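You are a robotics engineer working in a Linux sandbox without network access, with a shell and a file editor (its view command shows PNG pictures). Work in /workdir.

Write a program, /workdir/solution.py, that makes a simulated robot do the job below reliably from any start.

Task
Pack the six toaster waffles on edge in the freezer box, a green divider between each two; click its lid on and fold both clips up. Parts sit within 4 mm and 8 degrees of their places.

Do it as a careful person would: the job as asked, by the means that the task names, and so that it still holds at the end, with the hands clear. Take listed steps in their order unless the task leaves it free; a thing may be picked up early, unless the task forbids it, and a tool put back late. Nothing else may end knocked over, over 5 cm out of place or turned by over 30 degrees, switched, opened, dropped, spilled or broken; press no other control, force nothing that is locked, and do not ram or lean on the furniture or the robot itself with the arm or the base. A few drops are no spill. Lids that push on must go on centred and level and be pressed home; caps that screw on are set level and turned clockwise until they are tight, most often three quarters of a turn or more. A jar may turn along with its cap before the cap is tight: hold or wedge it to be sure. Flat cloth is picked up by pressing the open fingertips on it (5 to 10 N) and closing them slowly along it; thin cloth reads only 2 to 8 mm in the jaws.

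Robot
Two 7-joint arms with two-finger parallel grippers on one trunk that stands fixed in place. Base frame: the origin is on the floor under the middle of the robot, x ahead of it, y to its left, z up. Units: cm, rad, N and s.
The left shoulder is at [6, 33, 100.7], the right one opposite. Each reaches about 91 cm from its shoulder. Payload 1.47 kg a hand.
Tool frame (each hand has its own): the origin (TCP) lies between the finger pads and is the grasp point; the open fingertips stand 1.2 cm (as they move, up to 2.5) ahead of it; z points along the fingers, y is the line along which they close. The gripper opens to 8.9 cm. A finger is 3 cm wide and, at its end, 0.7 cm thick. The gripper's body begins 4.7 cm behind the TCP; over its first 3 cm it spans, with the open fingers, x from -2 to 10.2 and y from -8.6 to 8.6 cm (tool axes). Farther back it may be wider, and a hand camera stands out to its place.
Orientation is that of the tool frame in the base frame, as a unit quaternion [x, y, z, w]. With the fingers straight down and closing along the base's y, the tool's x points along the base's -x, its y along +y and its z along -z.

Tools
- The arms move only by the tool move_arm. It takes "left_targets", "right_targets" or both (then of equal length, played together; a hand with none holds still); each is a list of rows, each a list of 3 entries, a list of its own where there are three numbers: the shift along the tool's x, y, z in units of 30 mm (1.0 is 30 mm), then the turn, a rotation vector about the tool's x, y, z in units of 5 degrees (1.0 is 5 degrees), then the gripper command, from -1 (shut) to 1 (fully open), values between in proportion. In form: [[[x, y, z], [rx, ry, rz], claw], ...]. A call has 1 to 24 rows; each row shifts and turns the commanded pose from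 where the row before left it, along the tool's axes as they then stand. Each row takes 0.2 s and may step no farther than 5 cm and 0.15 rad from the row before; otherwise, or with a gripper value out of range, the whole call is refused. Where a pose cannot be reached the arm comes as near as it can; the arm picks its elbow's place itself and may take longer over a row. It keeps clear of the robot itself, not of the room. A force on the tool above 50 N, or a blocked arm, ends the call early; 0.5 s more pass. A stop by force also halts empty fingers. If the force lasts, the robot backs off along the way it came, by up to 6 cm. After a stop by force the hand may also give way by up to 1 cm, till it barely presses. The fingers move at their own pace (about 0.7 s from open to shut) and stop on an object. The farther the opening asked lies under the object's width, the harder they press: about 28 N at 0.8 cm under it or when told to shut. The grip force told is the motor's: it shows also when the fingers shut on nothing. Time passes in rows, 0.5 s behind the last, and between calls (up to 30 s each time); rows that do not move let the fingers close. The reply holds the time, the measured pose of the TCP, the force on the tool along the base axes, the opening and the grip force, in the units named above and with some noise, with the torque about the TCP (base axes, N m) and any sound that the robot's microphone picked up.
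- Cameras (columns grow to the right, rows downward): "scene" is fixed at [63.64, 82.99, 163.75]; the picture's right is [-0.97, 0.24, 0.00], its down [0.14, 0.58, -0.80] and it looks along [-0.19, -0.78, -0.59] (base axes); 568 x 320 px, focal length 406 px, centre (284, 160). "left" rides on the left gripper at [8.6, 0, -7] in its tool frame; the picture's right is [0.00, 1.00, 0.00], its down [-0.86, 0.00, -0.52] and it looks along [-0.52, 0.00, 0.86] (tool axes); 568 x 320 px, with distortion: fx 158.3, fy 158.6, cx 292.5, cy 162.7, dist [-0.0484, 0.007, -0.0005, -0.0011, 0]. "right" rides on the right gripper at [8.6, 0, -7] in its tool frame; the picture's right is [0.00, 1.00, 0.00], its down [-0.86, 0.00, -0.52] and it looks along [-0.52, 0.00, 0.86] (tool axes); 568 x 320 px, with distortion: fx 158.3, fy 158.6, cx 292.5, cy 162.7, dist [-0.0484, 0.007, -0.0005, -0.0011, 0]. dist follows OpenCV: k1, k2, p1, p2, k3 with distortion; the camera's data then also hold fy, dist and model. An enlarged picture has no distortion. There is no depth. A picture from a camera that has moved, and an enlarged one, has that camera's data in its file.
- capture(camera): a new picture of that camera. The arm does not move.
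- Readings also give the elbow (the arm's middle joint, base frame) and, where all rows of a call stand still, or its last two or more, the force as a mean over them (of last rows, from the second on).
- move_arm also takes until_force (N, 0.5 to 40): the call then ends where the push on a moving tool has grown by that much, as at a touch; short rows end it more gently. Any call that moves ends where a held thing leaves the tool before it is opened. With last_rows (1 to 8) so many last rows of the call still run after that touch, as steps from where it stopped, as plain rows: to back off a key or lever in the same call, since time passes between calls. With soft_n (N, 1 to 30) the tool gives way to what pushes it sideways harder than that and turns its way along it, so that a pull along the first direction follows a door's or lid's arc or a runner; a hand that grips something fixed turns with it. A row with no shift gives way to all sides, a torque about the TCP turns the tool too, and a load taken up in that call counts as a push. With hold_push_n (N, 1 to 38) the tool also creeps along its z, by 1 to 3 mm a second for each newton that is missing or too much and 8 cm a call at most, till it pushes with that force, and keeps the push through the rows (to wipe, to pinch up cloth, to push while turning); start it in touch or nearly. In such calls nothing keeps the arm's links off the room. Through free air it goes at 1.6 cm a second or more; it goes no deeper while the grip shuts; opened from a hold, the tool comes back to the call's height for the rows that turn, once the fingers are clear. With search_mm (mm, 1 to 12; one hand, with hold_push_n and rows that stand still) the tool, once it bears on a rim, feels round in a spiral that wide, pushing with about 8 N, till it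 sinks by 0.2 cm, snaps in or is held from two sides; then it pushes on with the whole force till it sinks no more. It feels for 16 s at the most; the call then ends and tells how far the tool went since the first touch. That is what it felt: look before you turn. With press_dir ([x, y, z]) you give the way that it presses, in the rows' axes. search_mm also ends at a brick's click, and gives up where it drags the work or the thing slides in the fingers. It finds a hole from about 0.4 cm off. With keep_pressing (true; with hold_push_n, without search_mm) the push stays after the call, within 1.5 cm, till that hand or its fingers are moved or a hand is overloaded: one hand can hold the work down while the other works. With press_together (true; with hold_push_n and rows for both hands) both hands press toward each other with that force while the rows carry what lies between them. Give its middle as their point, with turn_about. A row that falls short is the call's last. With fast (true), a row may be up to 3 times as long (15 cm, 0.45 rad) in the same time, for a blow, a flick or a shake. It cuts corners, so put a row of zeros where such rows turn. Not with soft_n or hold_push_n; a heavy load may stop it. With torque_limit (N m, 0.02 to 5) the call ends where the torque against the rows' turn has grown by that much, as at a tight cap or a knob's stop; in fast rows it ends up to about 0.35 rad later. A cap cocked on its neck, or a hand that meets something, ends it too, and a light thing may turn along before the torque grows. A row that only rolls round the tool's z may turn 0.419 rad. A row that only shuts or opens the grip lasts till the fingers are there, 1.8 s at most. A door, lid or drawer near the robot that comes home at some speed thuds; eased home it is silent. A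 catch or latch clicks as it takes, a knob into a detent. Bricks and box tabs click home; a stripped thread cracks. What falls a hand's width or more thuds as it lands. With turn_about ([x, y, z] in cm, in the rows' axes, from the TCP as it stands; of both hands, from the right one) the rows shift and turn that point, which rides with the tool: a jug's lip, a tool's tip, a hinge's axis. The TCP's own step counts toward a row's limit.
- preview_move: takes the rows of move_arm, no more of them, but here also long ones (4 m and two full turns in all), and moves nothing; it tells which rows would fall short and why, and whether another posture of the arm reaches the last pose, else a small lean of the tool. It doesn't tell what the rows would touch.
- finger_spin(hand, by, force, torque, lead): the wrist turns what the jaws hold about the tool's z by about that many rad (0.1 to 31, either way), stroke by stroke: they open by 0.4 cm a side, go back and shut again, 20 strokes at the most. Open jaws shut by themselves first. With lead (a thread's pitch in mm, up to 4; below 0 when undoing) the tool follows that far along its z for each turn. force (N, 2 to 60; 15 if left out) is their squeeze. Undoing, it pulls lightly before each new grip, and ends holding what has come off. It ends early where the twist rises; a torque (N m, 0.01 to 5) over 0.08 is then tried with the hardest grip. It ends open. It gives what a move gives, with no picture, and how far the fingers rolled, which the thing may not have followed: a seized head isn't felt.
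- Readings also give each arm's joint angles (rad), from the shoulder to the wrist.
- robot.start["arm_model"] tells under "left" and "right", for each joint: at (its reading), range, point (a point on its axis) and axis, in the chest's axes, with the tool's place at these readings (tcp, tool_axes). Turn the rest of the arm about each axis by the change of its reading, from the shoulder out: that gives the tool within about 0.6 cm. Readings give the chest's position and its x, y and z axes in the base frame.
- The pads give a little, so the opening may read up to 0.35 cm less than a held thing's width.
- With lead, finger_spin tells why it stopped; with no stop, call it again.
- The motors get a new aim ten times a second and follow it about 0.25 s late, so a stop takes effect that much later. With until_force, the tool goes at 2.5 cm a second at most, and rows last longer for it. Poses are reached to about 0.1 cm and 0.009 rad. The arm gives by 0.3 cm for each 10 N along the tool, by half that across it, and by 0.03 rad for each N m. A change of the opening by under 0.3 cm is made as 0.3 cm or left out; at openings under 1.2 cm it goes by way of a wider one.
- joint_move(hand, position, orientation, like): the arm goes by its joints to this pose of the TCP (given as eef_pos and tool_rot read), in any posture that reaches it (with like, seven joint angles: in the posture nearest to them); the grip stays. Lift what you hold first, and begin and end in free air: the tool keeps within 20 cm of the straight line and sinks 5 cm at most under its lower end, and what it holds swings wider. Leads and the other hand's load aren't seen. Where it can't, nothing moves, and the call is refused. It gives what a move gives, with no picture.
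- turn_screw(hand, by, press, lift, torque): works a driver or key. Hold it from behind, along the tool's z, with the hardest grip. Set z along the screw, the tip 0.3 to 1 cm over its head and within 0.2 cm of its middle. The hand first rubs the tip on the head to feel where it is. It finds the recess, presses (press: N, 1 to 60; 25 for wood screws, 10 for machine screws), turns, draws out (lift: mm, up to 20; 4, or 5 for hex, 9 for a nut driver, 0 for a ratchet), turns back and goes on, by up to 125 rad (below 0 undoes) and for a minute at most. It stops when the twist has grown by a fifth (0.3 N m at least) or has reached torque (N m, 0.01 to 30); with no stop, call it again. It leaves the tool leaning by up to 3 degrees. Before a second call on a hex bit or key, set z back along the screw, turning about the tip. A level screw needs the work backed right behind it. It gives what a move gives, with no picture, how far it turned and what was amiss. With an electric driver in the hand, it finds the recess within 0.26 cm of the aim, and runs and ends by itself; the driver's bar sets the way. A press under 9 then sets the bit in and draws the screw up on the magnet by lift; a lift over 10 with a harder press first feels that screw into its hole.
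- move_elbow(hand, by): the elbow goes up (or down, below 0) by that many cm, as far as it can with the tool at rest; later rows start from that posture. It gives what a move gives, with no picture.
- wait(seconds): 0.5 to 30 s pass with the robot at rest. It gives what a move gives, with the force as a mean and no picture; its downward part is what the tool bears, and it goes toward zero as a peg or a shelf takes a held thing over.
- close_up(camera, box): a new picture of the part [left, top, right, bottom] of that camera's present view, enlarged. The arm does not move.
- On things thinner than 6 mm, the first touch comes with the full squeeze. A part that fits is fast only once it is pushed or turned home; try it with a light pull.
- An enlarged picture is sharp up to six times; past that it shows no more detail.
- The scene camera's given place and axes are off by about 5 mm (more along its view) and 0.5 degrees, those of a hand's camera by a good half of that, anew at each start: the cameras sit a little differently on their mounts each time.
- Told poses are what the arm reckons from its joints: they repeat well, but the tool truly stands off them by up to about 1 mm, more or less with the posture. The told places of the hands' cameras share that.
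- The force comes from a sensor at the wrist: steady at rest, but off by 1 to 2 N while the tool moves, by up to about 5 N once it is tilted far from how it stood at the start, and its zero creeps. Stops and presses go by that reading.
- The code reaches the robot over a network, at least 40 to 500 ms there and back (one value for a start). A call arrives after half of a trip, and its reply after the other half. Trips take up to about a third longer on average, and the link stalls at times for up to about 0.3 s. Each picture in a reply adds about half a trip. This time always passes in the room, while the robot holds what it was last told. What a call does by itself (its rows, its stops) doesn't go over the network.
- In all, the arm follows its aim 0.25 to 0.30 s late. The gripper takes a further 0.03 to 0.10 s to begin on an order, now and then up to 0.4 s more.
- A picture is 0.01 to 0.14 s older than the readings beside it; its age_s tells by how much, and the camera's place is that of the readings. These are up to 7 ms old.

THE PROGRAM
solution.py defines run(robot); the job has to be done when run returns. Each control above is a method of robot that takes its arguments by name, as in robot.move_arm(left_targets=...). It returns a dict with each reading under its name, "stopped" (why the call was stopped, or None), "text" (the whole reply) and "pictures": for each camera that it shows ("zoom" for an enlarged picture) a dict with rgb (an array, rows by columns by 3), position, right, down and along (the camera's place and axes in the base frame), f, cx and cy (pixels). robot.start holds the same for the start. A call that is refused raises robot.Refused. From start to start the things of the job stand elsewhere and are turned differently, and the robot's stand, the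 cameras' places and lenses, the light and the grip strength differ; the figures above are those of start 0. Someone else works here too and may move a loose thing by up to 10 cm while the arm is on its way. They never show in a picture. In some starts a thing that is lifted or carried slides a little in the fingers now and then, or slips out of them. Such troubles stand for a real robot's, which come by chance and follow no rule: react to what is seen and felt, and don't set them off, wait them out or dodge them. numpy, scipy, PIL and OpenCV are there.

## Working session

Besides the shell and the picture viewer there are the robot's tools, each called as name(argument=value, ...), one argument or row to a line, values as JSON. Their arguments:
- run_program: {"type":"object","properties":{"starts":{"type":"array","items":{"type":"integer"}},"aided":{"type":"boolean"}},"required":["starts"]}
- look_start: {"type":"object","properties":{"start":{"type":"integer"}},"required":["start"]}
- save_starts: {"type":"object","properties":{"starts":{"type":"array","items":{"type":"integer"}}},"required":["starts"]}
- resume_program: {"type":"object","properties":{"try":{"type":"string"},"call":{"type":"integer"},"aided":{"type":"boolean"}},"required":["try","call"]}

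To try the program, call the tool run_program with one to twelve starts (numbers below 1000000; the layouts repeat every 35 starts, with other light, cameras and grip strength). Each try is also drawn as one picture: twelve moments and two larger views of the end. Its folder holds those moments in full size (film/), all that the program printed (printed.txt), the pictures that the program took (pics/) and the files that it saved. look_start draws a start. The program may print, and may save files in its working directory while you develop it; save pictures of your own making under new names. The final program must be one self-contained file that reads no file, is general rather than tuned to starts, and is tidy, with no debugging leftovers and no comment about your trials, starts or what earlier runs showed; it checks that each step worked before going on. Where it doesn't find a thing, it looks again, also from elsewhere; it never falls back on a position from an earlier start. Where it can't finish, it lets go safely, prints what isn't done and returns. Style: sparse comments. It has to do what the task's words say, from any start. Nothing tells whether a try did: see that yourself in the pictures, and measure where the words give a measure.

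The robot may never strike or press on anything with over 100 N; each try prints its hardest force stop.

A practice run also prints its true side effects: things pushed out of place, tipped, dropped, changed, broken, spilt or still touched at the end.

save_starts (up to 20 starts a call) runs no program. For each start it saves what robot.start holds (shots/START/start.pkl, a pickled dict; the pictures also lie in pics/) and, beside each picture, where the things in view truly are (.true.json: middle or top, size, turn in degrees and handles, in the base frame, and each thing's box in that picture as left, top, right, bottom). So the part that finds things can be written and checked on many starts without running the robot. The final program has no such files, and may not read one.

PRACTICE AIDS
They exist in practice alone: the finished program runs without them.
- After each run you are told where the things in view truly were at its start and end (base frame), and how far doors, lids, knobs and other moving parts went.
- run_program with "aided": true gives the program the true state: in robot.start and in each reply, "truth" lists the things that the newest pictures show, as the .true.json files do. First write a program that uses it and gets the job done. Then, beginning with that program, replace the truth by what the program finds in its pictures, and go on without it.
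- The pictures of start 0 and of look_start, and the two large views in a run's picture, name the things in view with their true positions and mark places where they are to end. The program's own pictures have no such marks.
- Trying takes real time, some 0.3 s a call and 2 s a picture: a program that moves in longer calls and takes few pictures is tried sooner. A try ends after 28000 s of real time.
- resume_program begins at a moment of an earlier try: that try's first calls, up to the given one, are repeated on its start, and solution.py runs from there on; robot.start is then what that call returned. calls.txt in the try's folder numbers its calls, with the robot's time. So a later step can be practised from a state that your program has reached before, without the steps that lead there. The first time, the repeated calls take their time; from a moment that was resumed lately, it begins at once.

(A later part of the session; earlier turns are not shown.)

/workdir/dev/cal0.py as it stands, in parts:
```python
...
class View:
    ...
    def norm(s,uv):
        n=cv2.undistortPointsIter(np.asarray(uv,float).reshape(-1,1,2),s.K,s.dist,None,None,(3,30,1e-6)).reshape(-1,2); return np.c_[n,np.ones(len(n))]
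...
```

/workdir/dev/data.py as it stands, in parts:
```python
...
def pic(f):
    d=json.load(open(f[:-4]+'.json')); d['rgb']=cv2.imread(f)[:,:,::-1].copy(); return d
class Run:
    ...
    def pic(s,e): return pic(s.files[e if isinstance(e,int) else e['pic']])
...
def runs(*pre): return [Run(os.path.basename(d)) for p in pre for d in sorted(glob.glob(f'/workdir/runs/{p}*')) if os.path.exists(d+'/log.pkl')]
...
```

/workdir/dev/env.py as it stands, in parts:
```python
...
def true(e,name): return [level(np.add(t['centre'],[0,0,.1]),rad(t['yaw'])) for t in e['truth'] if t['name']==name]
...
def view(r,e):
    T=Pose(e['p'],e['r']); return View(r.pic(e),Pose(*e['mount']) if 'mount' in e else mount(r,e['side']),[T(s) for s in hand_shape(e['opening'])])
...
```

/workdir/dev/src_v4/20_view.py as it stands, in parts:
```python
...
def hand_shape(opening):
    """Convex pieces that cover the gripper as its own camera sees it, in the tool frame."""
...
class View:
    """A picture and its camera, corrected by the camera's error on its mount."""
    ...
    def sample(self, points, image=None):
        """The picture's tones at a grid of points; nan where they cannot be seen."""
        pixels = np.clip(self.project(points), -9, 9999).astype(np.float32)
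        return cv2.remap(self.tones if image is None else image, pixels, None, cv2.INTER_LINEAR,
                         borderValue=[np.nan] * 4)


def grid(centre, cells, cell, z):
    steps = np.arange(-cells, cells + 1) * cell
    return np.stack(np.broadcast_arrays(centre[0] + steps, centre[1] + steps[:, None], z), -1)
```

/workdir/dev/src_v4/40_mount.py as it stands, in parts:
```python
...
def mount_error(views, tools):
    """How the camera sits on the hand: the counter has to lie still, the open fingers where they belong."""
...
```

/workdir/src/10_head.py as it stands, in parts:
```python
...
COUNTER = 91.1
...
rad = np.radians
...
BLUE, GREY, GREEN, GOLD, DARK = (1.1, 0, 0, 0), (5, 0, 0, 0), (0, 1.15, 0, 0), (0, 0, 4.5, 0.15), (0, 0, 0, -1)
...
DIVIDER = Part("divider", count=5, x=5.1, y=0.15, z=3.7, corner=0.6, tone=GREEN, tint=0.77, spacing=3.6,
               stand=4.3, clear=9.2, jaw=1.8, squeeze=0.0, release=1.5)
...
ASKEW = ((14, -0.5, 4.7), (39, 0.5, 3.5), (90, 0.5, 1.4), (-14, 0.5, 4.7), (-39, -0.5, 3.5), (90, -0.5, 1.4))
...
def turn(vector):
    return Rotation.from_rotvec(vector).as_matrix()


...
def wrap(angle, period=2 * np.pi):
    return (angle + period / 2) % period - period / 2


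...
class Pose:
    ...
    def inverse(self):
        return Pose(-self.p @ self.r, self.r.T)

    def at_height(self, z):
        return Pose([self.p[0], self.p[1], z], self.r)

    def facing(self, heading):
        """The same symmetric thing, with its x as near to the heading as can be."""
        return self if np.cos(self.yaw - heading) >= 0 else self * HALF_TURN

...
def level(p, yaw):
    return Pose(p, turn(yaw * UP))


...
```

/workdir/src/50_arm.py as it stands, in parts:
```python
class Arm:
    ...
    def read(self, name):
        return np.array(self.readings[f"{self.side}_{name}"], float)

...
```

View /workdir/v/a.png

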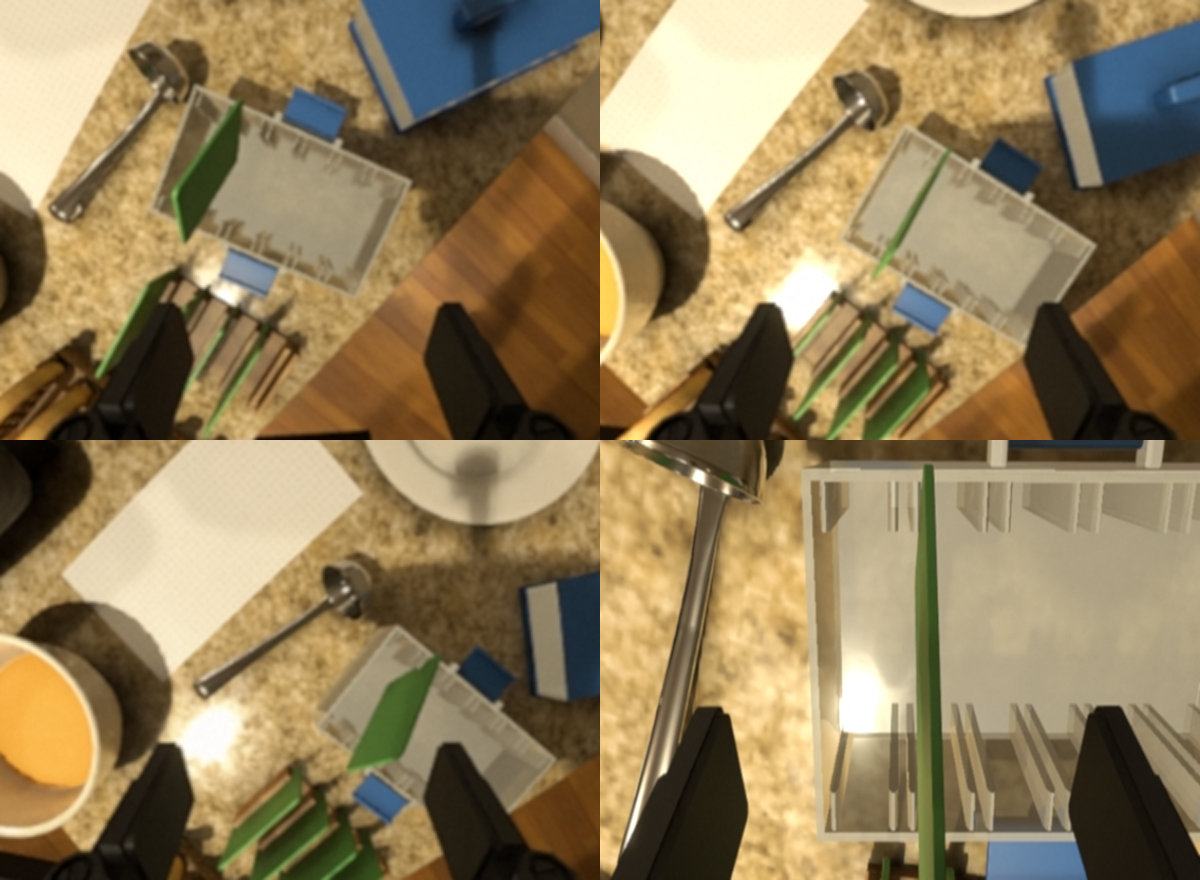

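```bash
cd /workdir && cat dev/x_drops.py; echo ------; cat dev/t_retr.py; echo ------; cat dev/t_hull3.py; echo -----; cat dev/data.py; echo ----; ls runs | tr '\n' ' '
```

```text
def experiment(robot):
    rng = np.random.default_rng(int(abs(robot.start['left_eef_pos'][0]) * 100))
    done = []
    lead_in, fold, move = Job.lead_in, Job.fold, Arm.move
    def lead_in2(self, hold, slot):
        y = round(self.box.inverse()(slot.p)[1] / PITCH)
        if y in done: return lead_in(self, hold, slot)
        done.append(y); h = [-.6, .3, 1, 2, 99][len(done) - 1]
        if h == 99: return lead_in(self, hold, slot)
        if h is not None:
            corner = Pose([-DIVIDER.x, 0, -DIVIDER.z])
            at = lambda h: slot * corner * Pose([.45, 0, BOX_H - FLOOR + h], turn([0, -rad(7), 0])) * corner.inverse() * hold
            self.arm.move(at(2)); self.arm.move(at(h), step=.25, until_force=3)
        self.arm.grip(1.0); robot.note('DROP', h)
        raise Slip(f'DROP {h}')
    def move2(self, *goals, **k):
        if self.load and k.get('step') == 1 and k.get('until_force') and 'lid' in done and 'dropped' not in done:
            done.append('dropped'); move(self, goals[0] + rng.uniform(1, 3.5) * UP); self.grip(min(self.jaw + 2.2, 8.9)); raise Slip('DROP lid')
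        return move(self, *goals, **k)
    def fold2(self, plan):
        for p in plan: p.arm.travel(p.above, COUNTER + 18, jaw=0)
        for p in plan: print('open?', p.inward, p.leans, p.roll, p.sees_clip_open())
        fold(self, plan)
    Job.lead_in, Job.fold, Arm.move = lead_in2, fold2, move2
    job = Job(robot)
    try:
        job.get_bearings(); job.pack(DIVIDER); done.append('lid'); job.close_lid(); job.shut_clips(); print('Done')
    except (Stuck, Setback) as e: print('Stopped', e)
    job.withdraw()
------
exec(open('/workdir/dev/env.py').read())
import re
P=lambda s:(lambda w:level([float(x) for x in w[:3]],rad(float(w[3][1:]))))(s.split())
ims=[]
def askew(tilt, x, z): return Pose([x, 0, z], turn([0, -rad(tilt), 0]))
for r in runs(*sys.argv[1:]):
    L=open(r.dir+'/log.txt').read().split('\n'); print(r.name)
    for i,l in enumerate(L):
        if l.startswith('# DROP'): print(' ',l)
        if l.startswith(('# grasp','# put_back')) and 'RAISED' in l or l.startswith('# transfer'): print('     ',l.split()[1],l[-40:])
        if not l.startswith('# askew_divider'): continue
        slot=P(re.findall(r'<(.*?)>',l)[0])
        K=[int(m.split()[-1]) for m in L[:i] if ' pic ' in m][-3:]
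        E=[[e for e in r.log if e.get('note') and e['pic']==k][0] for k in K]; e=E[1]
        D=[(slot.inverse()(np.add(t['centre'],[0,0,.1])),t) for t in e['truth'] if t['name']=='divider']
        p,t=min(D,key=lambda d:np.hypot(d[0][0],d[0][1]))
        points = grid((0, 11), 28, 0.25, 0)[:28, :, [0, 2, 1]]
        greens = [view(r,e).sample(slot(points)) @ GREEN for e in E]
        green=np.fmax(np.fmin.reduce(greens), 0.05) ** 2; S=[]
        for lie in ASKEW:
            inside = green[(abs(askew(*lie).inverse()(points)) < [DIVIDER.x, 1, DIVIDER.z + 0.2]).all(-1)]
            S.append((inside.sum() / np.sqrt(inside.size) / np.linalg.norm(green),np.quantile(inside,.75),lie[0]))
        ims.append(np.pad(cv2.resize(green[::-1]**.5*220,None,fx=3,fy=3),2,constant_values=128))
        print('   ',len(ims)-1,'pic',K[0],'true',p.round(1),t.get('tilt'),' seen',['%.2f %.2f %d'%x for x in sorted(S)[::-1][:2]])
mont(ims,6)
------
exec(open('/workdir/dev/env.py').read())
P=float(os.environ.get('P',2)); ZC=float(os.environ.get('ZC',3.9))
ASKEW = ((0, 0, 0), (14, -0.5, 4.7), (39, 0.5, 3.5), (90, 0.5, 1.4))
def askew_divider(views, slot):
    points = grid((0, 11), 28, 0.25, 0)[:28, :, [0, 2, 1]]
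    green = np.fmax(np.fmin.reduce([view.sample(slot(points)) @ GREEN for view in views]), 0) ** P
    lies = []
    for (tilt, x, z), side in itertools.product(ASKEW[1:], (1, -1)):
        lie = Pose([side * x, 0, z], turn([0, -side * rad(tilt), 0]))
        inside = (abs(lie.inverse()(points)) < [DIVIDER.x, 1, DIVIDER.z + .2]).all(-1)
        lies.append((round(green[inside].sum() / np.sqrt(inside.sum() * (green ** 2).sum()),2), round(float(green[inside].mean()**(1/P)),2), side * tilt))
    return [(float(a),b,c) for a,b,c in sorted(lies)[::-1][:2]]
for r in runs(*sys.argv[1:]):
    L=open(r.dir+'/log.txt').read().split('\n'); print(r.name)
    for i,l in enumerate(L):
        if not l.startswith('# DROP'): continue
        j=next(k for k in range(i,len(L)) if L[k].startswith('# retrieve'))
        K=[int(m.split()[-1]) for m in L[i:j] if ' pic ' in m][:3]
        E=[[e for e in r.log if e.get('note') and e['pic']==k][0] for k in K]; e=E[0]
        b=true(e,'freezer box')[0].at_height(COUNTER).facing(-.7); y=float(L[j].split()[3])
        D=[(b.inverse()(np.add(t['centre'],[0,0,.1])),t) for t in e['truth'] if t['name']=='divider']
        p,t=min(D,key=lambda d:np.hypot(d[0][0],d[0][1]-y))
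        print('  true',(p-[0,y,0]).round(1),t.get('tilt'),' seen',['%.2f %.2f %d'%x for x in askew_divider([view(r,e) for e in E],b*Pose([0,y,4.1]))])
-----
import pickle,glob,json,cv2,numpy as np,os
np.set_printoptions(precision=2,suppress=True,linewidth=200)
def pic(f):
    d=json.load(open(f[:-4]+'.json')); d['rgb']=cv2.imread(f)[:,:,::-1].copy(); return d
class Run:
    def __init__(s,name):
        s.name=name; s.dir=f'/workdir/runs/{name}'; s.log=pickle.load(open(s.dir+'/log.pkl','rb'))
        s.files=[f for f in sorted(glob.glob(s.dir+'/pics/*.png'),key=lambda f:(int(f.split('/')[-1].split('_')[0]),f)) if not f.split('/')[-1].startswith('000_')]
    def notes(s,*tags,side=None): return [e for e in s.log if e.get('note') in tags and side in (None,e.get('side'))]
    def pic(s,e): return pic(s.files[e if isinstance(e,int) else e['pic']])
    def first(s,cam): return pic(f'{s.dir}/pics/000_{cam}.png')
def runs(*pre): return [Run(os.path.basename(d)) for p in pre for d in sorted(glob.glob(f'/workdir/runs/{p}*')) if os.path.exists(d+'/log.pkl')]
def mont(ims,cols,out='/workdir/v/a.png',sc=1):
    ims=[np.dstack([i]*3) if i.ndim==2 else i for i in ims]
    ims=[cv2.resize(np.clip(i,0,255).astype(np.uint8),None,fx=sc,fy=sc,interpolation=cv2.INTER_AREA) for i in ims]
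    H=max(i.shape[0] for i in ims);W=max(i.shape[1] for i in ims)
    ims=[np.pad(i,((0,H-i.shape[0]),(0,W-i.shape[1]),(0,0))) for i in ims]
    while len(ims)%cols: ims.append(ims[0]*0)
    cv2.imwrite(out,np.vstack([np.hstack(ims[i:i+cols]) for i in range(0,len(ims),cols)])[:,:,::-1])
----
003_start4 004_start4 005_start4 006_start4 007_start4 008_start4 009_start4 010_start12 010_start3 010_start32 011_start12 012_start12 013_start12 014_start12 015_start0 015_start1 015_start12 015_start32 016_start102 016_start107 016_start148 016_start197 016_start229 016_start250 016_start286 016_start324 016_start360 016_start409 017_start0 018_start102 018_start107 018_start12 018_start148 018_start286 019_start1003 019_start1006 019_start1009 019_start1012 019_start1015 019_start1018 019_start1021 019_start1024 019_start1027 019_start1030 019_start1033 019_start148 020_start1053 020_start1055 020_start1062 020_start107 020_start1072 020_start1074 020_start1082 020_start148 021_start2000 021_start2001 021_start2002 021_start2004 021_start2005 021_start2006 021_start2008 021_start2009 021_start2010 021_start2011 021_start2012 021_start2013 022_start2014 022_start2015 022_start2016 022_start2018 022_start2020 022_start2021 022_start2022 022_start2023 022_start2024 022_start2025 022_start2026 022_start2028 023_start2029 023_start2030 023_start2031 023_start2034 024_start2008 024_start2015 024_start2016 024_start2030 024_start2034 025_start2008 025_start2015 025_start2016 025_start2030 025_start2034 026_start2100 026_start2101 026_start2102 026_start2103 026_start2104 026_start2105 026_start2106 026_start2107 026_start2108 026_start2109 026_start2110 026_start2111 027_start3022 027_start3023 027_start3024 027_start3025 027_start3026 027_start3027 027_start3028 027_start3029 027_start3030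 027_start3031 027_start3032 027_start3033 028_start3023 028_start3026 028_start3029 028_start3031 029_start2124 029_start2125 029_start2126 029_start2127 029_start2128 029_start2129 029_start2130 029_start2131 029_start2132 029_start2133 029_start2134 029_start2143 030_start3034 030_start3035 030_start3036 030_start3037 030_start3038 030_start3039 030_start3040 030_start3041 030_start3042 030_start3043 030_start3044 030_start3045 
```

```bash
cd /workdir
cat > dev/t_planes.py <<'E'
exec(open('/workdir/dev/env.py').read())
import re
P=lambda s:(lambda w:level([float(x) for x in w[:3]],rad(float(w[3][1:]))))(s.split())
def askew(tilt, x, z): return Pose([x, 0, z], turn([0, -rad(tilt), 0]))
def cases():
    d='/workdir/runs/030_start3044/pics/'
    cam=Pose([8.6,0,-7],Rotation.from_matrix(np.column_stack([[0,1,0],[-.855,0,-.52],[-.52,0,.855]])).as_matrix())
    V=[View(pic(d+'%03d_right.png'%k)) for k in (10,12,15,17)]
    m=mount_error(V,[v.told*cam.inverse() for v in V])
    def vw(k):
        p=pic(d+'%03d_right.png'%k); T=View(p).told*cam.inverse(); return View(p,m,[T(s) for s in hand_shape(8.87)])
    yield '3044',[vw(k) for k in (51,53,55)],level([62.2,-34.4,COUNTER],rad(-27))*Pose([0,6.2,4.1]),'-0.4 -0.8 3.5'
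    for r in runs('025','026','028','029','031','032','033','034'):
        L=open(r.dir+'/log.txt').read().split('\n')
        for i,l in enumerate(L):
            if not l.startswith(('# askew_divider','# askew_lie')): continue
            slot=P(re.findall(r'<(.*?)>',l)[0])
            K=[int(m.split()[-1]) for m in L[:i] if ' pic ' in m][-3:]
            E=[[e for e in r.log if e.get('note') and e['pic']==k][0] for k in K]; e=E[1]
            D=[(slot.inverse()(np.add(t['centre'],[0,0,.1])),t) for t in e['truth'] if t['name']=='divider']
            p,t=min(D,key=lambda d:np.hypot(d[0][0],d[0][1]))
            yield f'{r.name} {K[0]}',[view(r,e) for e in E],slot,f"{p.round(1)} t{t.get('tilt')} y{np.degrees(wrap(rad(t['yaw'])-slot.yaw,np.pi)):.0f}"
    for r in runs('024'):
        L=open(r.dir+'/log.txt').read().split('\n')
        for i,l in enumerate(L):
            if not l.startswith('# DROP'): continue
            j=next(k for k in range(i,len(L)) if L[k].startswith('# retrieve'))
            K=[int(m.split()[-1]) for m in L[i:j] if ' pic ' in m][:3]
            E=[[e for e in r.log if e.get('note') and e['pic']==k][0] for k in K]; e=E[0]
            b=true(e,'freezer box')[0].at_height(COUNTER).facing(-.7); y=float(L[j].split()[3]); slot=b*Pose([0,y,4.1])
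            D=[(slot.inverse()(np.add(t['centre'],[0,0,.1])),t) for t in e['truth'] if t['name']=='divider']
            p,t=min(D,key=lambda d:np.hypot(d[0][0],d[0][1]))
            yield f'{r.name} {K[0]}',[view(r,e) for e in E],slot,f"{p.round(1)} t{t.get('tilt')} y{np.degrees(wrap(rad(t['yaw'])-slot.yaw,np.pi)):.0f}"
def score(views,slot,ys,rolls=(0,)):
    points = grid((0, 11), 28, 0.25, 0)[:28, :, [0, 2, 1]]; S=[]
    for y,roll in itertools.product(ys,rolls):
        plane=slot*Pose([0,y,2.5],turn([rad(roll),0,0]))*Pose([0,0,-2.5])
        green=np.fmax(np.fmin.reduce([v.sample(plane(points)) @ GREEN for v in views]), 0.05) ** 2
        for lie in ASKEW:
            inside = green[(abs(askew(*lie).inverse()(points)) < [DIVIDER.x, 1, DIVIDER.z + 0.2]).all(-1)]
            S.append((inside.sum() / np.sqrt(inside.size) / np.linalg.norm(green),np.quantile(inside,.75),lie[0],y,roll,inside.sum()/np.sqrt(inside.size)))
    return S
if __name__=='__main__':
    for name,views,slot,truth in cases():
        f=lambda x:'%.2f %.2f %3d y%4.1f r%3d'%x[:5]
        print('%-18s %-32s'%(name,truth),'|',f(max(score(views,slot,[0]))),'|',f(max(score(views,slot,np.arange(-2.4,2.5,.2)))))
E
python dev/t_planes.py
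```

```text
3044               -0.4 -0.8 3.5                    | 0.71 0.00  14 y 0.0 r  0 | 0.95 0.71 -39 y-0.6 r  0
025_start2008 13   [-0.6  0.2  4.7] t13 y0          | 0.95 0.63  14 y 0.0 r  0 | 0.95 0.63  14 y 0.0 r  0
025_start2008 16   [-13.5   5.7   0.2] t0 y-18      | 0.70 0.00  14 y 0.0 r  0 | 0.70 0.00  14 y 2.4 r  0
025_start2008 27   [-0.2  0.3  1.4] t90 y88         | 0.92 0.57  90 y 0.0 r  0 | 0.92 0.57  90 y 0.0 r  0
025_start2008 30   [0.5 0.2 3.5] t40 y-1            | 0.95 0.78  39 y 0.0 r  0 | 0.95 0.78  39 y 0.0 r  0
025_start2008 33   [-0.1  3.2 -0. ] t0 y0           | 0.70 0.00  14 y 0.0 r  0 | 0.70 0.00  14 y 2.4 r  0
025_start2008 44   [-0.4  0.2  4.5] t7 y-0          | 0.94 0.78  14 y 0.0 r  0 | 0.94 0.78  14 y 0.0 r  0
025_start2008 47   [-0.1  3.1 -0. ] t0 y1           | 0.24 0.00  14 y 0.0 r  0 | 0.70 0.00  14 y 2.4 r  0
025_start2008 58   [-0.3 -2.4 -0.3] t90 y-90        | 0.57 1.25  14 y 0.0 r  0 | 0.76 1.25  90 y-2.0 r  0
025_start2015 16   [ 0.2 -0.1  1.4] t90 y-88        | 0.66 0.49  90 y 0.0 r  0 | 0.70 0.00  14 y-0.6 r  0
025_start2015 22   [-1.1 -0.1  1.4] t90 y-80        | 0.70 0.54  90 y 0.0 r  0 | 0.70 0.54  90 y 0.0 r  0
025_start2015 25   [ 0.6 -0.1  3.5] t40 y-1         | 0.82 0.65  39 y 0.0 r  0 | 0.82 0.65  39 y 0.0 r  0
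025_start2015 28   [0.2 3.1 1.4] t90 y86            | 0.70 0.00  14 y 0.0 r  0 | 0.70 0.00  14 y 2.2 r  0
025_start2015 39   [ 0.6 -0.1  3.5] t41 y0          | 0.79 0.55  39 y 0.0 r  0 | 0.79 0.55  39 y 0.0 r  0
025_start2015 42   [ 0.   3.1 -0. ] t0 y0           | 0.24 0.00 -14 y 0.0 r  0 | 0.70 0.00 -14 y 1.4 r  0
025_start2015 53   [ 0.4 -0.   3.5] t38 y0          | 0.77 0.56  39 y 0.0 r  0 | 0.77 0.56  39 y 0.0 r  0
025_start2015 56   [-0.   3.1 -0. ] t0 y0           | 0.70 0.00  14 y 0.0 r  0 | 0.70 0.00  14 y 1.4 r  0
025_start2016 20   [-0.5 -0.1  4.6] t16 y-0         | 0.96 1.04  14 y 0.0 r  0 | 0.97 0.85  14 y 0.2 r  0
025_start2016 23   [-18.4   2.6   0.2] t0 y-5       | 0.81 0.21  90 y 0.0 r  0 | 0.88 0.21  90 y-0.2 r  0
025_start2016 26   [-18.4   2.6   0.2] t0 y-5       | 0.78 0.20  90 y 0.0 r  0 | 0.87 0.22  90 y-0.4 r  0
025_start2016 29   [-18.4   2.6   0.2] t0 y-5       | 0.80 0.20  90 y 0.0 r  0 | 0.88 0.21  90 y-0.2 r  0
025_start2016 32   [-18.4   2.6   0.2] t0 y-5       | 0.80 0.21  90 y 0.0 r  0 | 0.87 0.22  90 y-0.4 r  0
025_start2030 16   [-0.9 -0.   1.4] t90 y-88        | 0.85 0.73  90 y 0.0 r  0 | 0.90 0.41  90 y 0.2 r  0
025_start2030 19   [ 0.4 -0.   3.6] t35 y-0         | 0.88 0.83  39 y 0.0 r  0 | 0.90 0.79  39 y-0.2 r  0
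025_start2030 22   [-16.3   0.7   0.2] t0 y-1       | 0.64 0.01  90 y 0.0 r  0 | 0.77 0.02  90 y-0.4 r  0
025_start2030 33   [-0.5 -0.   1.4] t90 y-83        | 0.86 0.76  90 y 0.0 r  0 | 0.91 0.55  90 y-0.2 r  0
025_start2030 36   [ 0.5 -0.   3.5] t37 y0          | 0.93 0.92  39 y 0.0 r  0 | 0.93 0.92  39 y 0.0 r  0
025_start2030 39   [ 0.2  3.1 -0. ] t0 y0           | 0.68 0.03 -39 y 0.0 r  0 | 0.83 0.03  90 y 2.4 r  0
025_start2034 16   [-0.5 -0.   4.8] t9 y0           | 0.94 0.79  14 y 0.0 r  0 | 0.94 0.79  14 y 0.0 r  0
025_start2034 19   [-16.3  -3.2   0.2] t0 y15       | 0.70 0.00  14 y 0.0 r  0 | 0.70 0.00 -14 y-1.6 r  0
025_start2034 30   [-0.9  0.1  1.4] t90 y-80        | 0.88 0.64  90 y 0.0 r  0 | 0.88 0.64  90 y 0.0 r  0
025_start2034 33   [0.4 0.1 3.5] t38 y0             | 0.95 0.84  39 y 0.0 r  0 | 0.95 0.84  39 y 0.0 r  0
025_start2034 36   [ 0.  3. -0.] t0 y0              | 0.69 0.00 -14 y 0.0 r  0 | 0.71 0.00 -14 y 1.0 r  0
025_start2034 47   [-0.6 -0.   4.6] t16 y0          | 0.93 0.81  14 y 0.0 r  0 | 0.95 0.76  14 y-0.2 r  0
025_start2034 50   [-0.1  3.  -0. ] t0 y0           | 0.27 0.00 -14 y 0.0 r  0 | 0.70 0.00  14 y-2.4 r  0
025_start2034 64   [-0.2 -0.  -0. ] t0 y0           | 0.50 0.16  90 y 0.0 r  0 | 0.79 0.11  90 y 0.4 r  0
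029_start2132 13   [-0.1 -0.1 -0. ] t0 y-0          | 0.54 0.02  90 y 0.0 r  0 | 0.75 0.00  14 y 1.0 r  0
024_start2008 13   [-0.5  0.   4.6] t16 y0          | 0.93 0.40  14 y 0.0 r  0 | 0.96 0.64  14 y-0.2 r  0
024_start2008 19   [-0.7  0.   1.4] t90 y-81        | 0.84 0.20  90 y 0.0 r  0 | 0.91 0.48  90 y-0.4 r  0
024_start2008 32   [-0.1  0.   4.3] t37 y-1         | 0.92 1.26  39 y 0.0 r  0 | 0.92 1.26  39 y 0.0 r  0
024_start2008 38   [-0.2 -0.7  4.3] t35 y-10        | 0.74 1.25  39 y 0.0 r  0 | 0.83 1.07  39 y-1.4 r  0
024_start2015 16   [0.8 0.  3.5] t42 y0             | 0.75 0.46  39 y 0.0 r  0 | 0.75 0.46  39 y 0.0 r  0
024_start2015 28   [-0.8 -0.   1.4] t90 y80         | 0.70 0.54  90 y 0.0 r  0 | 0.71 0.27  90 y-0.2 r  0
024_start2015 34   [ 0.6 -0.1  3.5] t38 y-1         | 0.84 0.64  39 y 0.0 r  0 | 0.84 0.64  39 y 0.0 r  0
024_start2015 50   [0.5 0.1 3.5] t38 y1             | 0.73 0.34  39 y 0.0 r  0 | 0.80 0.62  39 y 0.2 r  0
024_start2016 16   [0.5 0.  1.4] t90 y-88           | 0.89 1.03  90 y 0.0 r  0 | 0.95 0.37  90 y 0.6 r  0
024_start2016 22   [-0.5  0.   4.6] t17 y0          | 0.96 1.01  14 y 0.0 r  0 | 0.96 1.01  14 y 0.0 r  0
024_start2016 28   [-0.4 -0.1  4.8] t10 y0          | 0.95 1.05  14 y 0.0 r  0 | 0.95 1.05  14 y 0.0 r  0
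024_start2030 16   [-0.2  0.   1.4] t90 y-88        | 0.86 0.71  90 y 0.0 r  0 | 0.93 0.32  90 y 0.4 r  0
024_start2030 22   [0.6 0.  3.5] t40 y0             | 0.93 0.88  39 y 0.0 r  0 | 0.93 0.88  39 y 0.0 r  0
024_start2030 28   [0.5 0.  3.5] t39 y0             | 0.93 0.88  39 y 0.0 r  0 | 0.93 0.88  39 y 0.0 r  0
024_start2030 41   [ 0.1  0.3 -3.6] t90 y-90        | 0.86 1.28 -14 y 0.0 r  0 | 0.88 1.28  39 y 1.6 r  0
024_start2030 47   [-0.   0.   0.3] t0 y-1          | 0.63 0.58  90 y 0.0 r  0 | 0.83 1.18  90 y 0.6 r  0
024_start2034 16   [0.5 0.  3.5] t38 y0             | 0.94 0.72  39 y 0.0 r  0 | 0.95 0.79  39 y 0.2 r  0
024_start2034 28   [ 0.  -0.1  0. ] t0 y0           | 0.58 0.23  90 y 0.0 r  0 | 0.79 0.04  90 y 0.4 r  0
024_start2034 34   [-0.5 -0.1  4.7] t13 y0          | 0.96 0.73  14 y 0.0 r  0 | 0.96 0.73  14 y 0.0 r  0
024_start2034 40   [0.5 0.  3.5] t39 y0             | 0.95 0.87  39 y 0.0 r  0 | 0.95 0.87  39 y 0.0 r  0
024_start2034 52   [0. 3. 0.] t0 y0                 | 0.44 0.08  90 y 0.0 r  0 | 0.93 1.25  14 y 1.8 r  0
```

```bash
cd /workdir && cat > /tmp/t.py <<'E'
__name__='x'
exec(open('/workdir/dev/t_planes.py').read())
for name,views,slot,truth in cases():
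    f=lambda x:'%.2f %.2f %3d y%4.1f'%x[:4] if x else '-'
    S=score(views,slot,np.linspace(-1.2,1.2,13)); G=[s for s in S if s[1]>.35]
    print('%-18s %-30s'%(name,truth),'|',f(max(G,default=None)),'|',f(max(G,default=None,key=lambda s:s[0]*s[5])),'|',f(max(G,default=None,key=lambda s:s[5])),'| max %.2f'%max(s[1] for s in S))
E
python /tmp/t.py
```

```text
3044               -0.4 -0.8 3.5                  | 0.95 0.71 -39 y-0.6 | 0.94 0.83 -39 y-0.8 | 0.94 0.83 -39 y-0.8 | max 0.84
025_start2008 13   [-0.6  0.2  4.7] t13 y0        | 0.95 0.63  14 y 0.0 | 0.95 0.63  14 y 0.0 | 0.95 0.63  14 y 0.0 | max 0.65
025_start2008 16   [-13.5   5.7   0.2] t0 y-18    | - | - | - | max 0.00
025_start2008 27   [-0.2  0.3  1.4] t90 y88       | 0.92 0.57  90 y 0.0 | 0.92 0.57  90 y 0.0 | 0.86 0.57  90 y 0.2 | max 0.57
025_start2008 30   [0.5 0.2 3.5] t40 y-1          | 0.95 0.78  39 y 0.0 | 0.95 0.78  39 y 0.0 | 0.95 0.78  39 y 0.0 | max 0.79
025_start2008 33   [-0.1  3.2 -0. ] t0 y0         | - | - | - | max 0.00
025_start2008 44   [-0.4  0.2  4.5] t7 y-0        | 0.94 0.78  14 y 0.0 | 0.94 0.78  14 y 0.0 | 0.94 0.78  14 y 0.0 | max 0.78
025_start2008 47   [-0.1  3.1 -0. ] t0 y1         | - | - | - | max 0.00
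025_start2008 58   [-0.3 -2.4 -0.3] t90 y-90      | 0.70 1.00  39 y 0.8 | 0.65 1.27  39 y 0.4 | 0.65 1.27  39 y 0.4 | max 1.27
025_start2015 16   [ 0.2 -0.1  1.4] t90 y-88      | 0.66 0.49  90 y 0.0 | 0.66 0.49  90 y 0.0 | 0.66 0.49  90 y 0.0 | max 0.49
025_start2015 22   [-1.1 -0.1  1.4] t90 y-80      | 0.70 0.54  90 y 0.0 | 0.70 0.54  90 y 0.0 | 0.70 0.54  90 y 0.0 | max 0.54
025_start2015 25   [ 0.6 -0.1  3.5] t40 y-1       | 0.82 0.65  39 y 0.0 | 0.82 0.65  39 y 0.0 | 0.82 0.65  39 y 0.0 | max 0.67
025_start2015 28   [0.2 3.1 1.4] t90 y86          | - | - | - | max 0.00
025_start2015 39   [ 0.6 -0.1  3.5] t41 y0        | 0.79 0.55  39 y 0.0 | 0.79 0.55  39 y 0.0 | 0.79 0.55  39 y 0.0 | max 0.56
025_start2015 42   [ 0.   3.1 -0. ] t0 y0         | - | - | - | max 0.00
025_start2015 53   [ 0.4 -0.   3.5] t38 y0        | 0.77 0.56  39 y 0.0 | 0.77 0.56  39 y 0.0 | 0.77 0.56  39 y 0.0 | max 0.60
025_start2015 56   [-0.   3.1 -0. ] t0 y0         | - | - | - | max 0.00
025_start2016 20   [-0.5 -0.1  4.6] t16 y-0       | 0.97 0.85  14 y 0.2 | 0.96 1.04  14 y 0.0 | 0.96 1.04  14 y 0.0 | max 1.05
025_start2016 23   [-18.4   2.6   0.2] t0 y-5     | - | - | - | max 0.23
025_start2016 26   [-18.4   2.6   0.2] t0 y-5     | - | - | - | max 0.23
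025_start2016 29   [-18.4   2.6   0.2] t0 y-5     | - | - | - | max 0.22
025_start2016 32   [-18.4   2.6   0.2] t0 y-5     | - | - | - | max 0.23
025_start2030 16   [-0.9 -0.   1.4] t90 y-88      | 0.90 0.41  90 y 0.2 | 0.85 0.73  90 y 0.0 | 0.85 0.73  90 y 0.0 | max 0.73
025_start2030 19   [ 0.4 -0.   3.6] t35 y-0       | 0.90 0.79  39 y-0.2 | 0.88 0.83  39 y 0.0 | 0.88 0.83  39 y 0.0 | max 0.84
025_start2030 22   [-16.3   0.7   0.2] t0 y-1     | - | - | - | max 0.02
025_start2030 33   [-0.5 -0.   1.4] t90 y-83      | 0.91 0.55  90 y-0.2 | 0.86 0.76  90 y 0.0 | 0.86 0.76  90 y 0.0 | max 0.76
025_start2030 36   [ 0.5 -0.   3.5] t37 y0        | 0.93 0.92  39 y 0.0 | 0.93 0.92  39 y 0.0 | 0.93 0.92  39 y 0.0 | max 0.93
025_start2030 39   [ 0.2  3.1 -0. ] t0 y0         | - | - | - | max 0.03
025_start2034 16   [-0.5 -0.   4.8] t9 y0         | 0.94 0.79  14 y 0.0 | 0.94 0.79  14 y 0.0 | 0.94 0.79  14 y 0.0 | max 0.80
025_start2034 19   [-16.3  -3.2   0.2] t0 y15     | - | - | - | max 0.00
025_start2034 30   [-0.9  0.1  1.4] t90 y-80      | 0.88 0.64  90 y 0.0 | 0.85 0.72  90 y 0.2 | 0.85 0.72  90 y 0.2 | max 0.72
025_start2034 33   [0.4 0.1 3.5] t38 y0           | 0.95 0.84  39 y 0.0 | 0.95 0.84  39 y 0.0 | 0.95 0.84  39 y 0.0 | max 0.87
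025_start2034 36   [ 0.  3. -0.] t0 y0            | - | - | - | max 0.00
025_start2034 47   [-0.6 -0.   4.6] t16 y0        | 0.95 0.76  14 y-0.2 | 0.93 0.81  14 y 0.0 | 0.93 0.81  14 y 0.0 | max 0.81
025_start2034 50   [-0.1  3.  -0. ] t0 y0         | - | - | - | max 0.00
025_start2034 64   [-0.2 -0.  -0. ] t0 y0         | - | - | - | max 0.35
029_start2132 13   [-0.1 -0.1 -0. ] t0 y-0        | - | - | - | max 0.05
024_start2008 13   [-0.5  0.   4.6] t16 y0        | 0.96 0.64  14 y-0.2 | 0.96 0.64  14 y-0.2 | 0.96 0.64  14 y-0.2 | max 0.64
024_start2008 19   [-0.7  0.   1.4] t90 y-81      | 0.91 0.48  90 y-0.4 | 0.89 0.55  90 y-0.2 | 0.89 0.55  90 y-0.2 | max 0.55
024_start2008 32   [-0.1  0.   4.3] t37 y-1       | 0.92 1.26  39 y 0.0 | 0.91 1.26  39 y-0.4 | 0.91 1.26  39 y-0.4 | max 1.26
024_start2008 38   [-0.2 -0.7  4.3] t35 y-10      | 0.82 1.26  39 y 1.2 | 0.79 1.23  14 y-0.4 | 0.79 1.23  14 y-0.4 | max 1.26
024_start2015 16   [0.8 0.  3.5] t42 y0           | 0.75 0.46  39 y 0.0 | 0.75 0.46  39 y 0.0 | 0.74 0.47  39 y 0.2 | max 0.52
024_start2015 28   [-0.8 -0.   1.4] t90 y80       | 0.70 0.54  90 y 0.0 | 0.70 0.54  90 y 0.0 | 0.70 0.54  90 y 0.0 | max 0.54
024_start2015 34   [ 0.6 -0.1  3.5] t38 y-1       | 0.84 0.64  39 y 0.0 | 0.84 0.64  39 y 0.0 | 0.84 0.64  39 y 0.0 | max 0.67
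024_start2015 50   [0.5 0.1 3.5] t38 y1           | 0.80 0.62  39 y 0.2 | 0.80 0.62  39 y 0.2 | 0.80 0.62  39 y 0.2 | max 0.64
024_start2016 16   [0.5 0.  1.4] t90 y-88         | 0.95 0.37  90 y 0.6 | 0.89 1.07  90 y 0.2 | 0.89 1.07  90 y 0.2 | max 1.07
024_start2016 22   [-0.5  0.   4.6] t17 y0        | 0.96 1.01  14 y 0.0 | 0.95 1.06  14 y 0.2 | 0.95 1.06  14 y 0.2 | max 1.06
024_start2016 28   [-0.4 -0.1  4.8] t10 y0        | 0.95 1.05  14 y 0.0 | 0.95 1.05  14 y 0.0 | 0.95 1.05  14 y 0.0 | max 1.08
024_start2030 16   [-0.2  0.   1.4] t90 y-88      | 0.89 0.69  90 y 0.2 | 0.86 0.71  90 y 0.0 | 0.86 0.71  90 y 0.0 | max 0.71
024_start2030 22   [0.6 0.  3.5] t40 y0           | 0.93 0.88  39 y 0.0 | 0.93 0.88  39 y 0.0 | 0.93 0.88  39 y 0.0 | max 0.88
024_start2030 28   [0.5 0.  3.5] t39 y0           | 0.93 0.88  39 y 0.0 | 0.93 0.88  39 y 0.0 | 0.93 0.88  39 y 0.0 | max 0.88
024_start2030 41   [ 0.1  0.3 -3.6] t90 y-90      | 0.88 1.28 -14 y 0.4 | 0.88 1.28 -14 y 0.4 | 0.88 1.28 -14 y 0.4 | max 1.29
024_start2030 47   [-0.   0.   0.3] t0 y-1        | 0.83 1.18  90 y 0.6 | 0.74 1.23  39 y 1.2 | 0.74 1.23  39 y 1.2 | max 1.25
024_start2034 16   [0.5 0.  3.5] t38 y0           | 0.95 0.79  39 y 0.2 | 0.95 0.79  39 y 0.2 | 0.95 0.79  39 y 0.2 | max 0.81
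024_start2034 28   [ 0.  -0.1  0. ] t0 y0         | - | - | - | max 0.23
024_start2034 34   [-0.5 -0.1  4.7] t13 y0        | 0.96 0.73  14 y 0.0 | 0.96 0.73  14 y 0.0 | 0.96 0.73  14 y 0.0 | max 0.73
024_start2034 40   [0.5 0.  3.5] t39 y0           | 0.95 0.87  39 y 0.0 | 0.95 0.87  39 y 0.0 | 0.95 0.87  39 y 0.0 | max 0.87
024_start2034 52   [0. 3. 0.] t0 y0               | 0.90 1.24  90 y 0.8 | 0.84 1.24  39 y 1.2 | 0.84 1.24  39 y 1.2 | max 1.25
```

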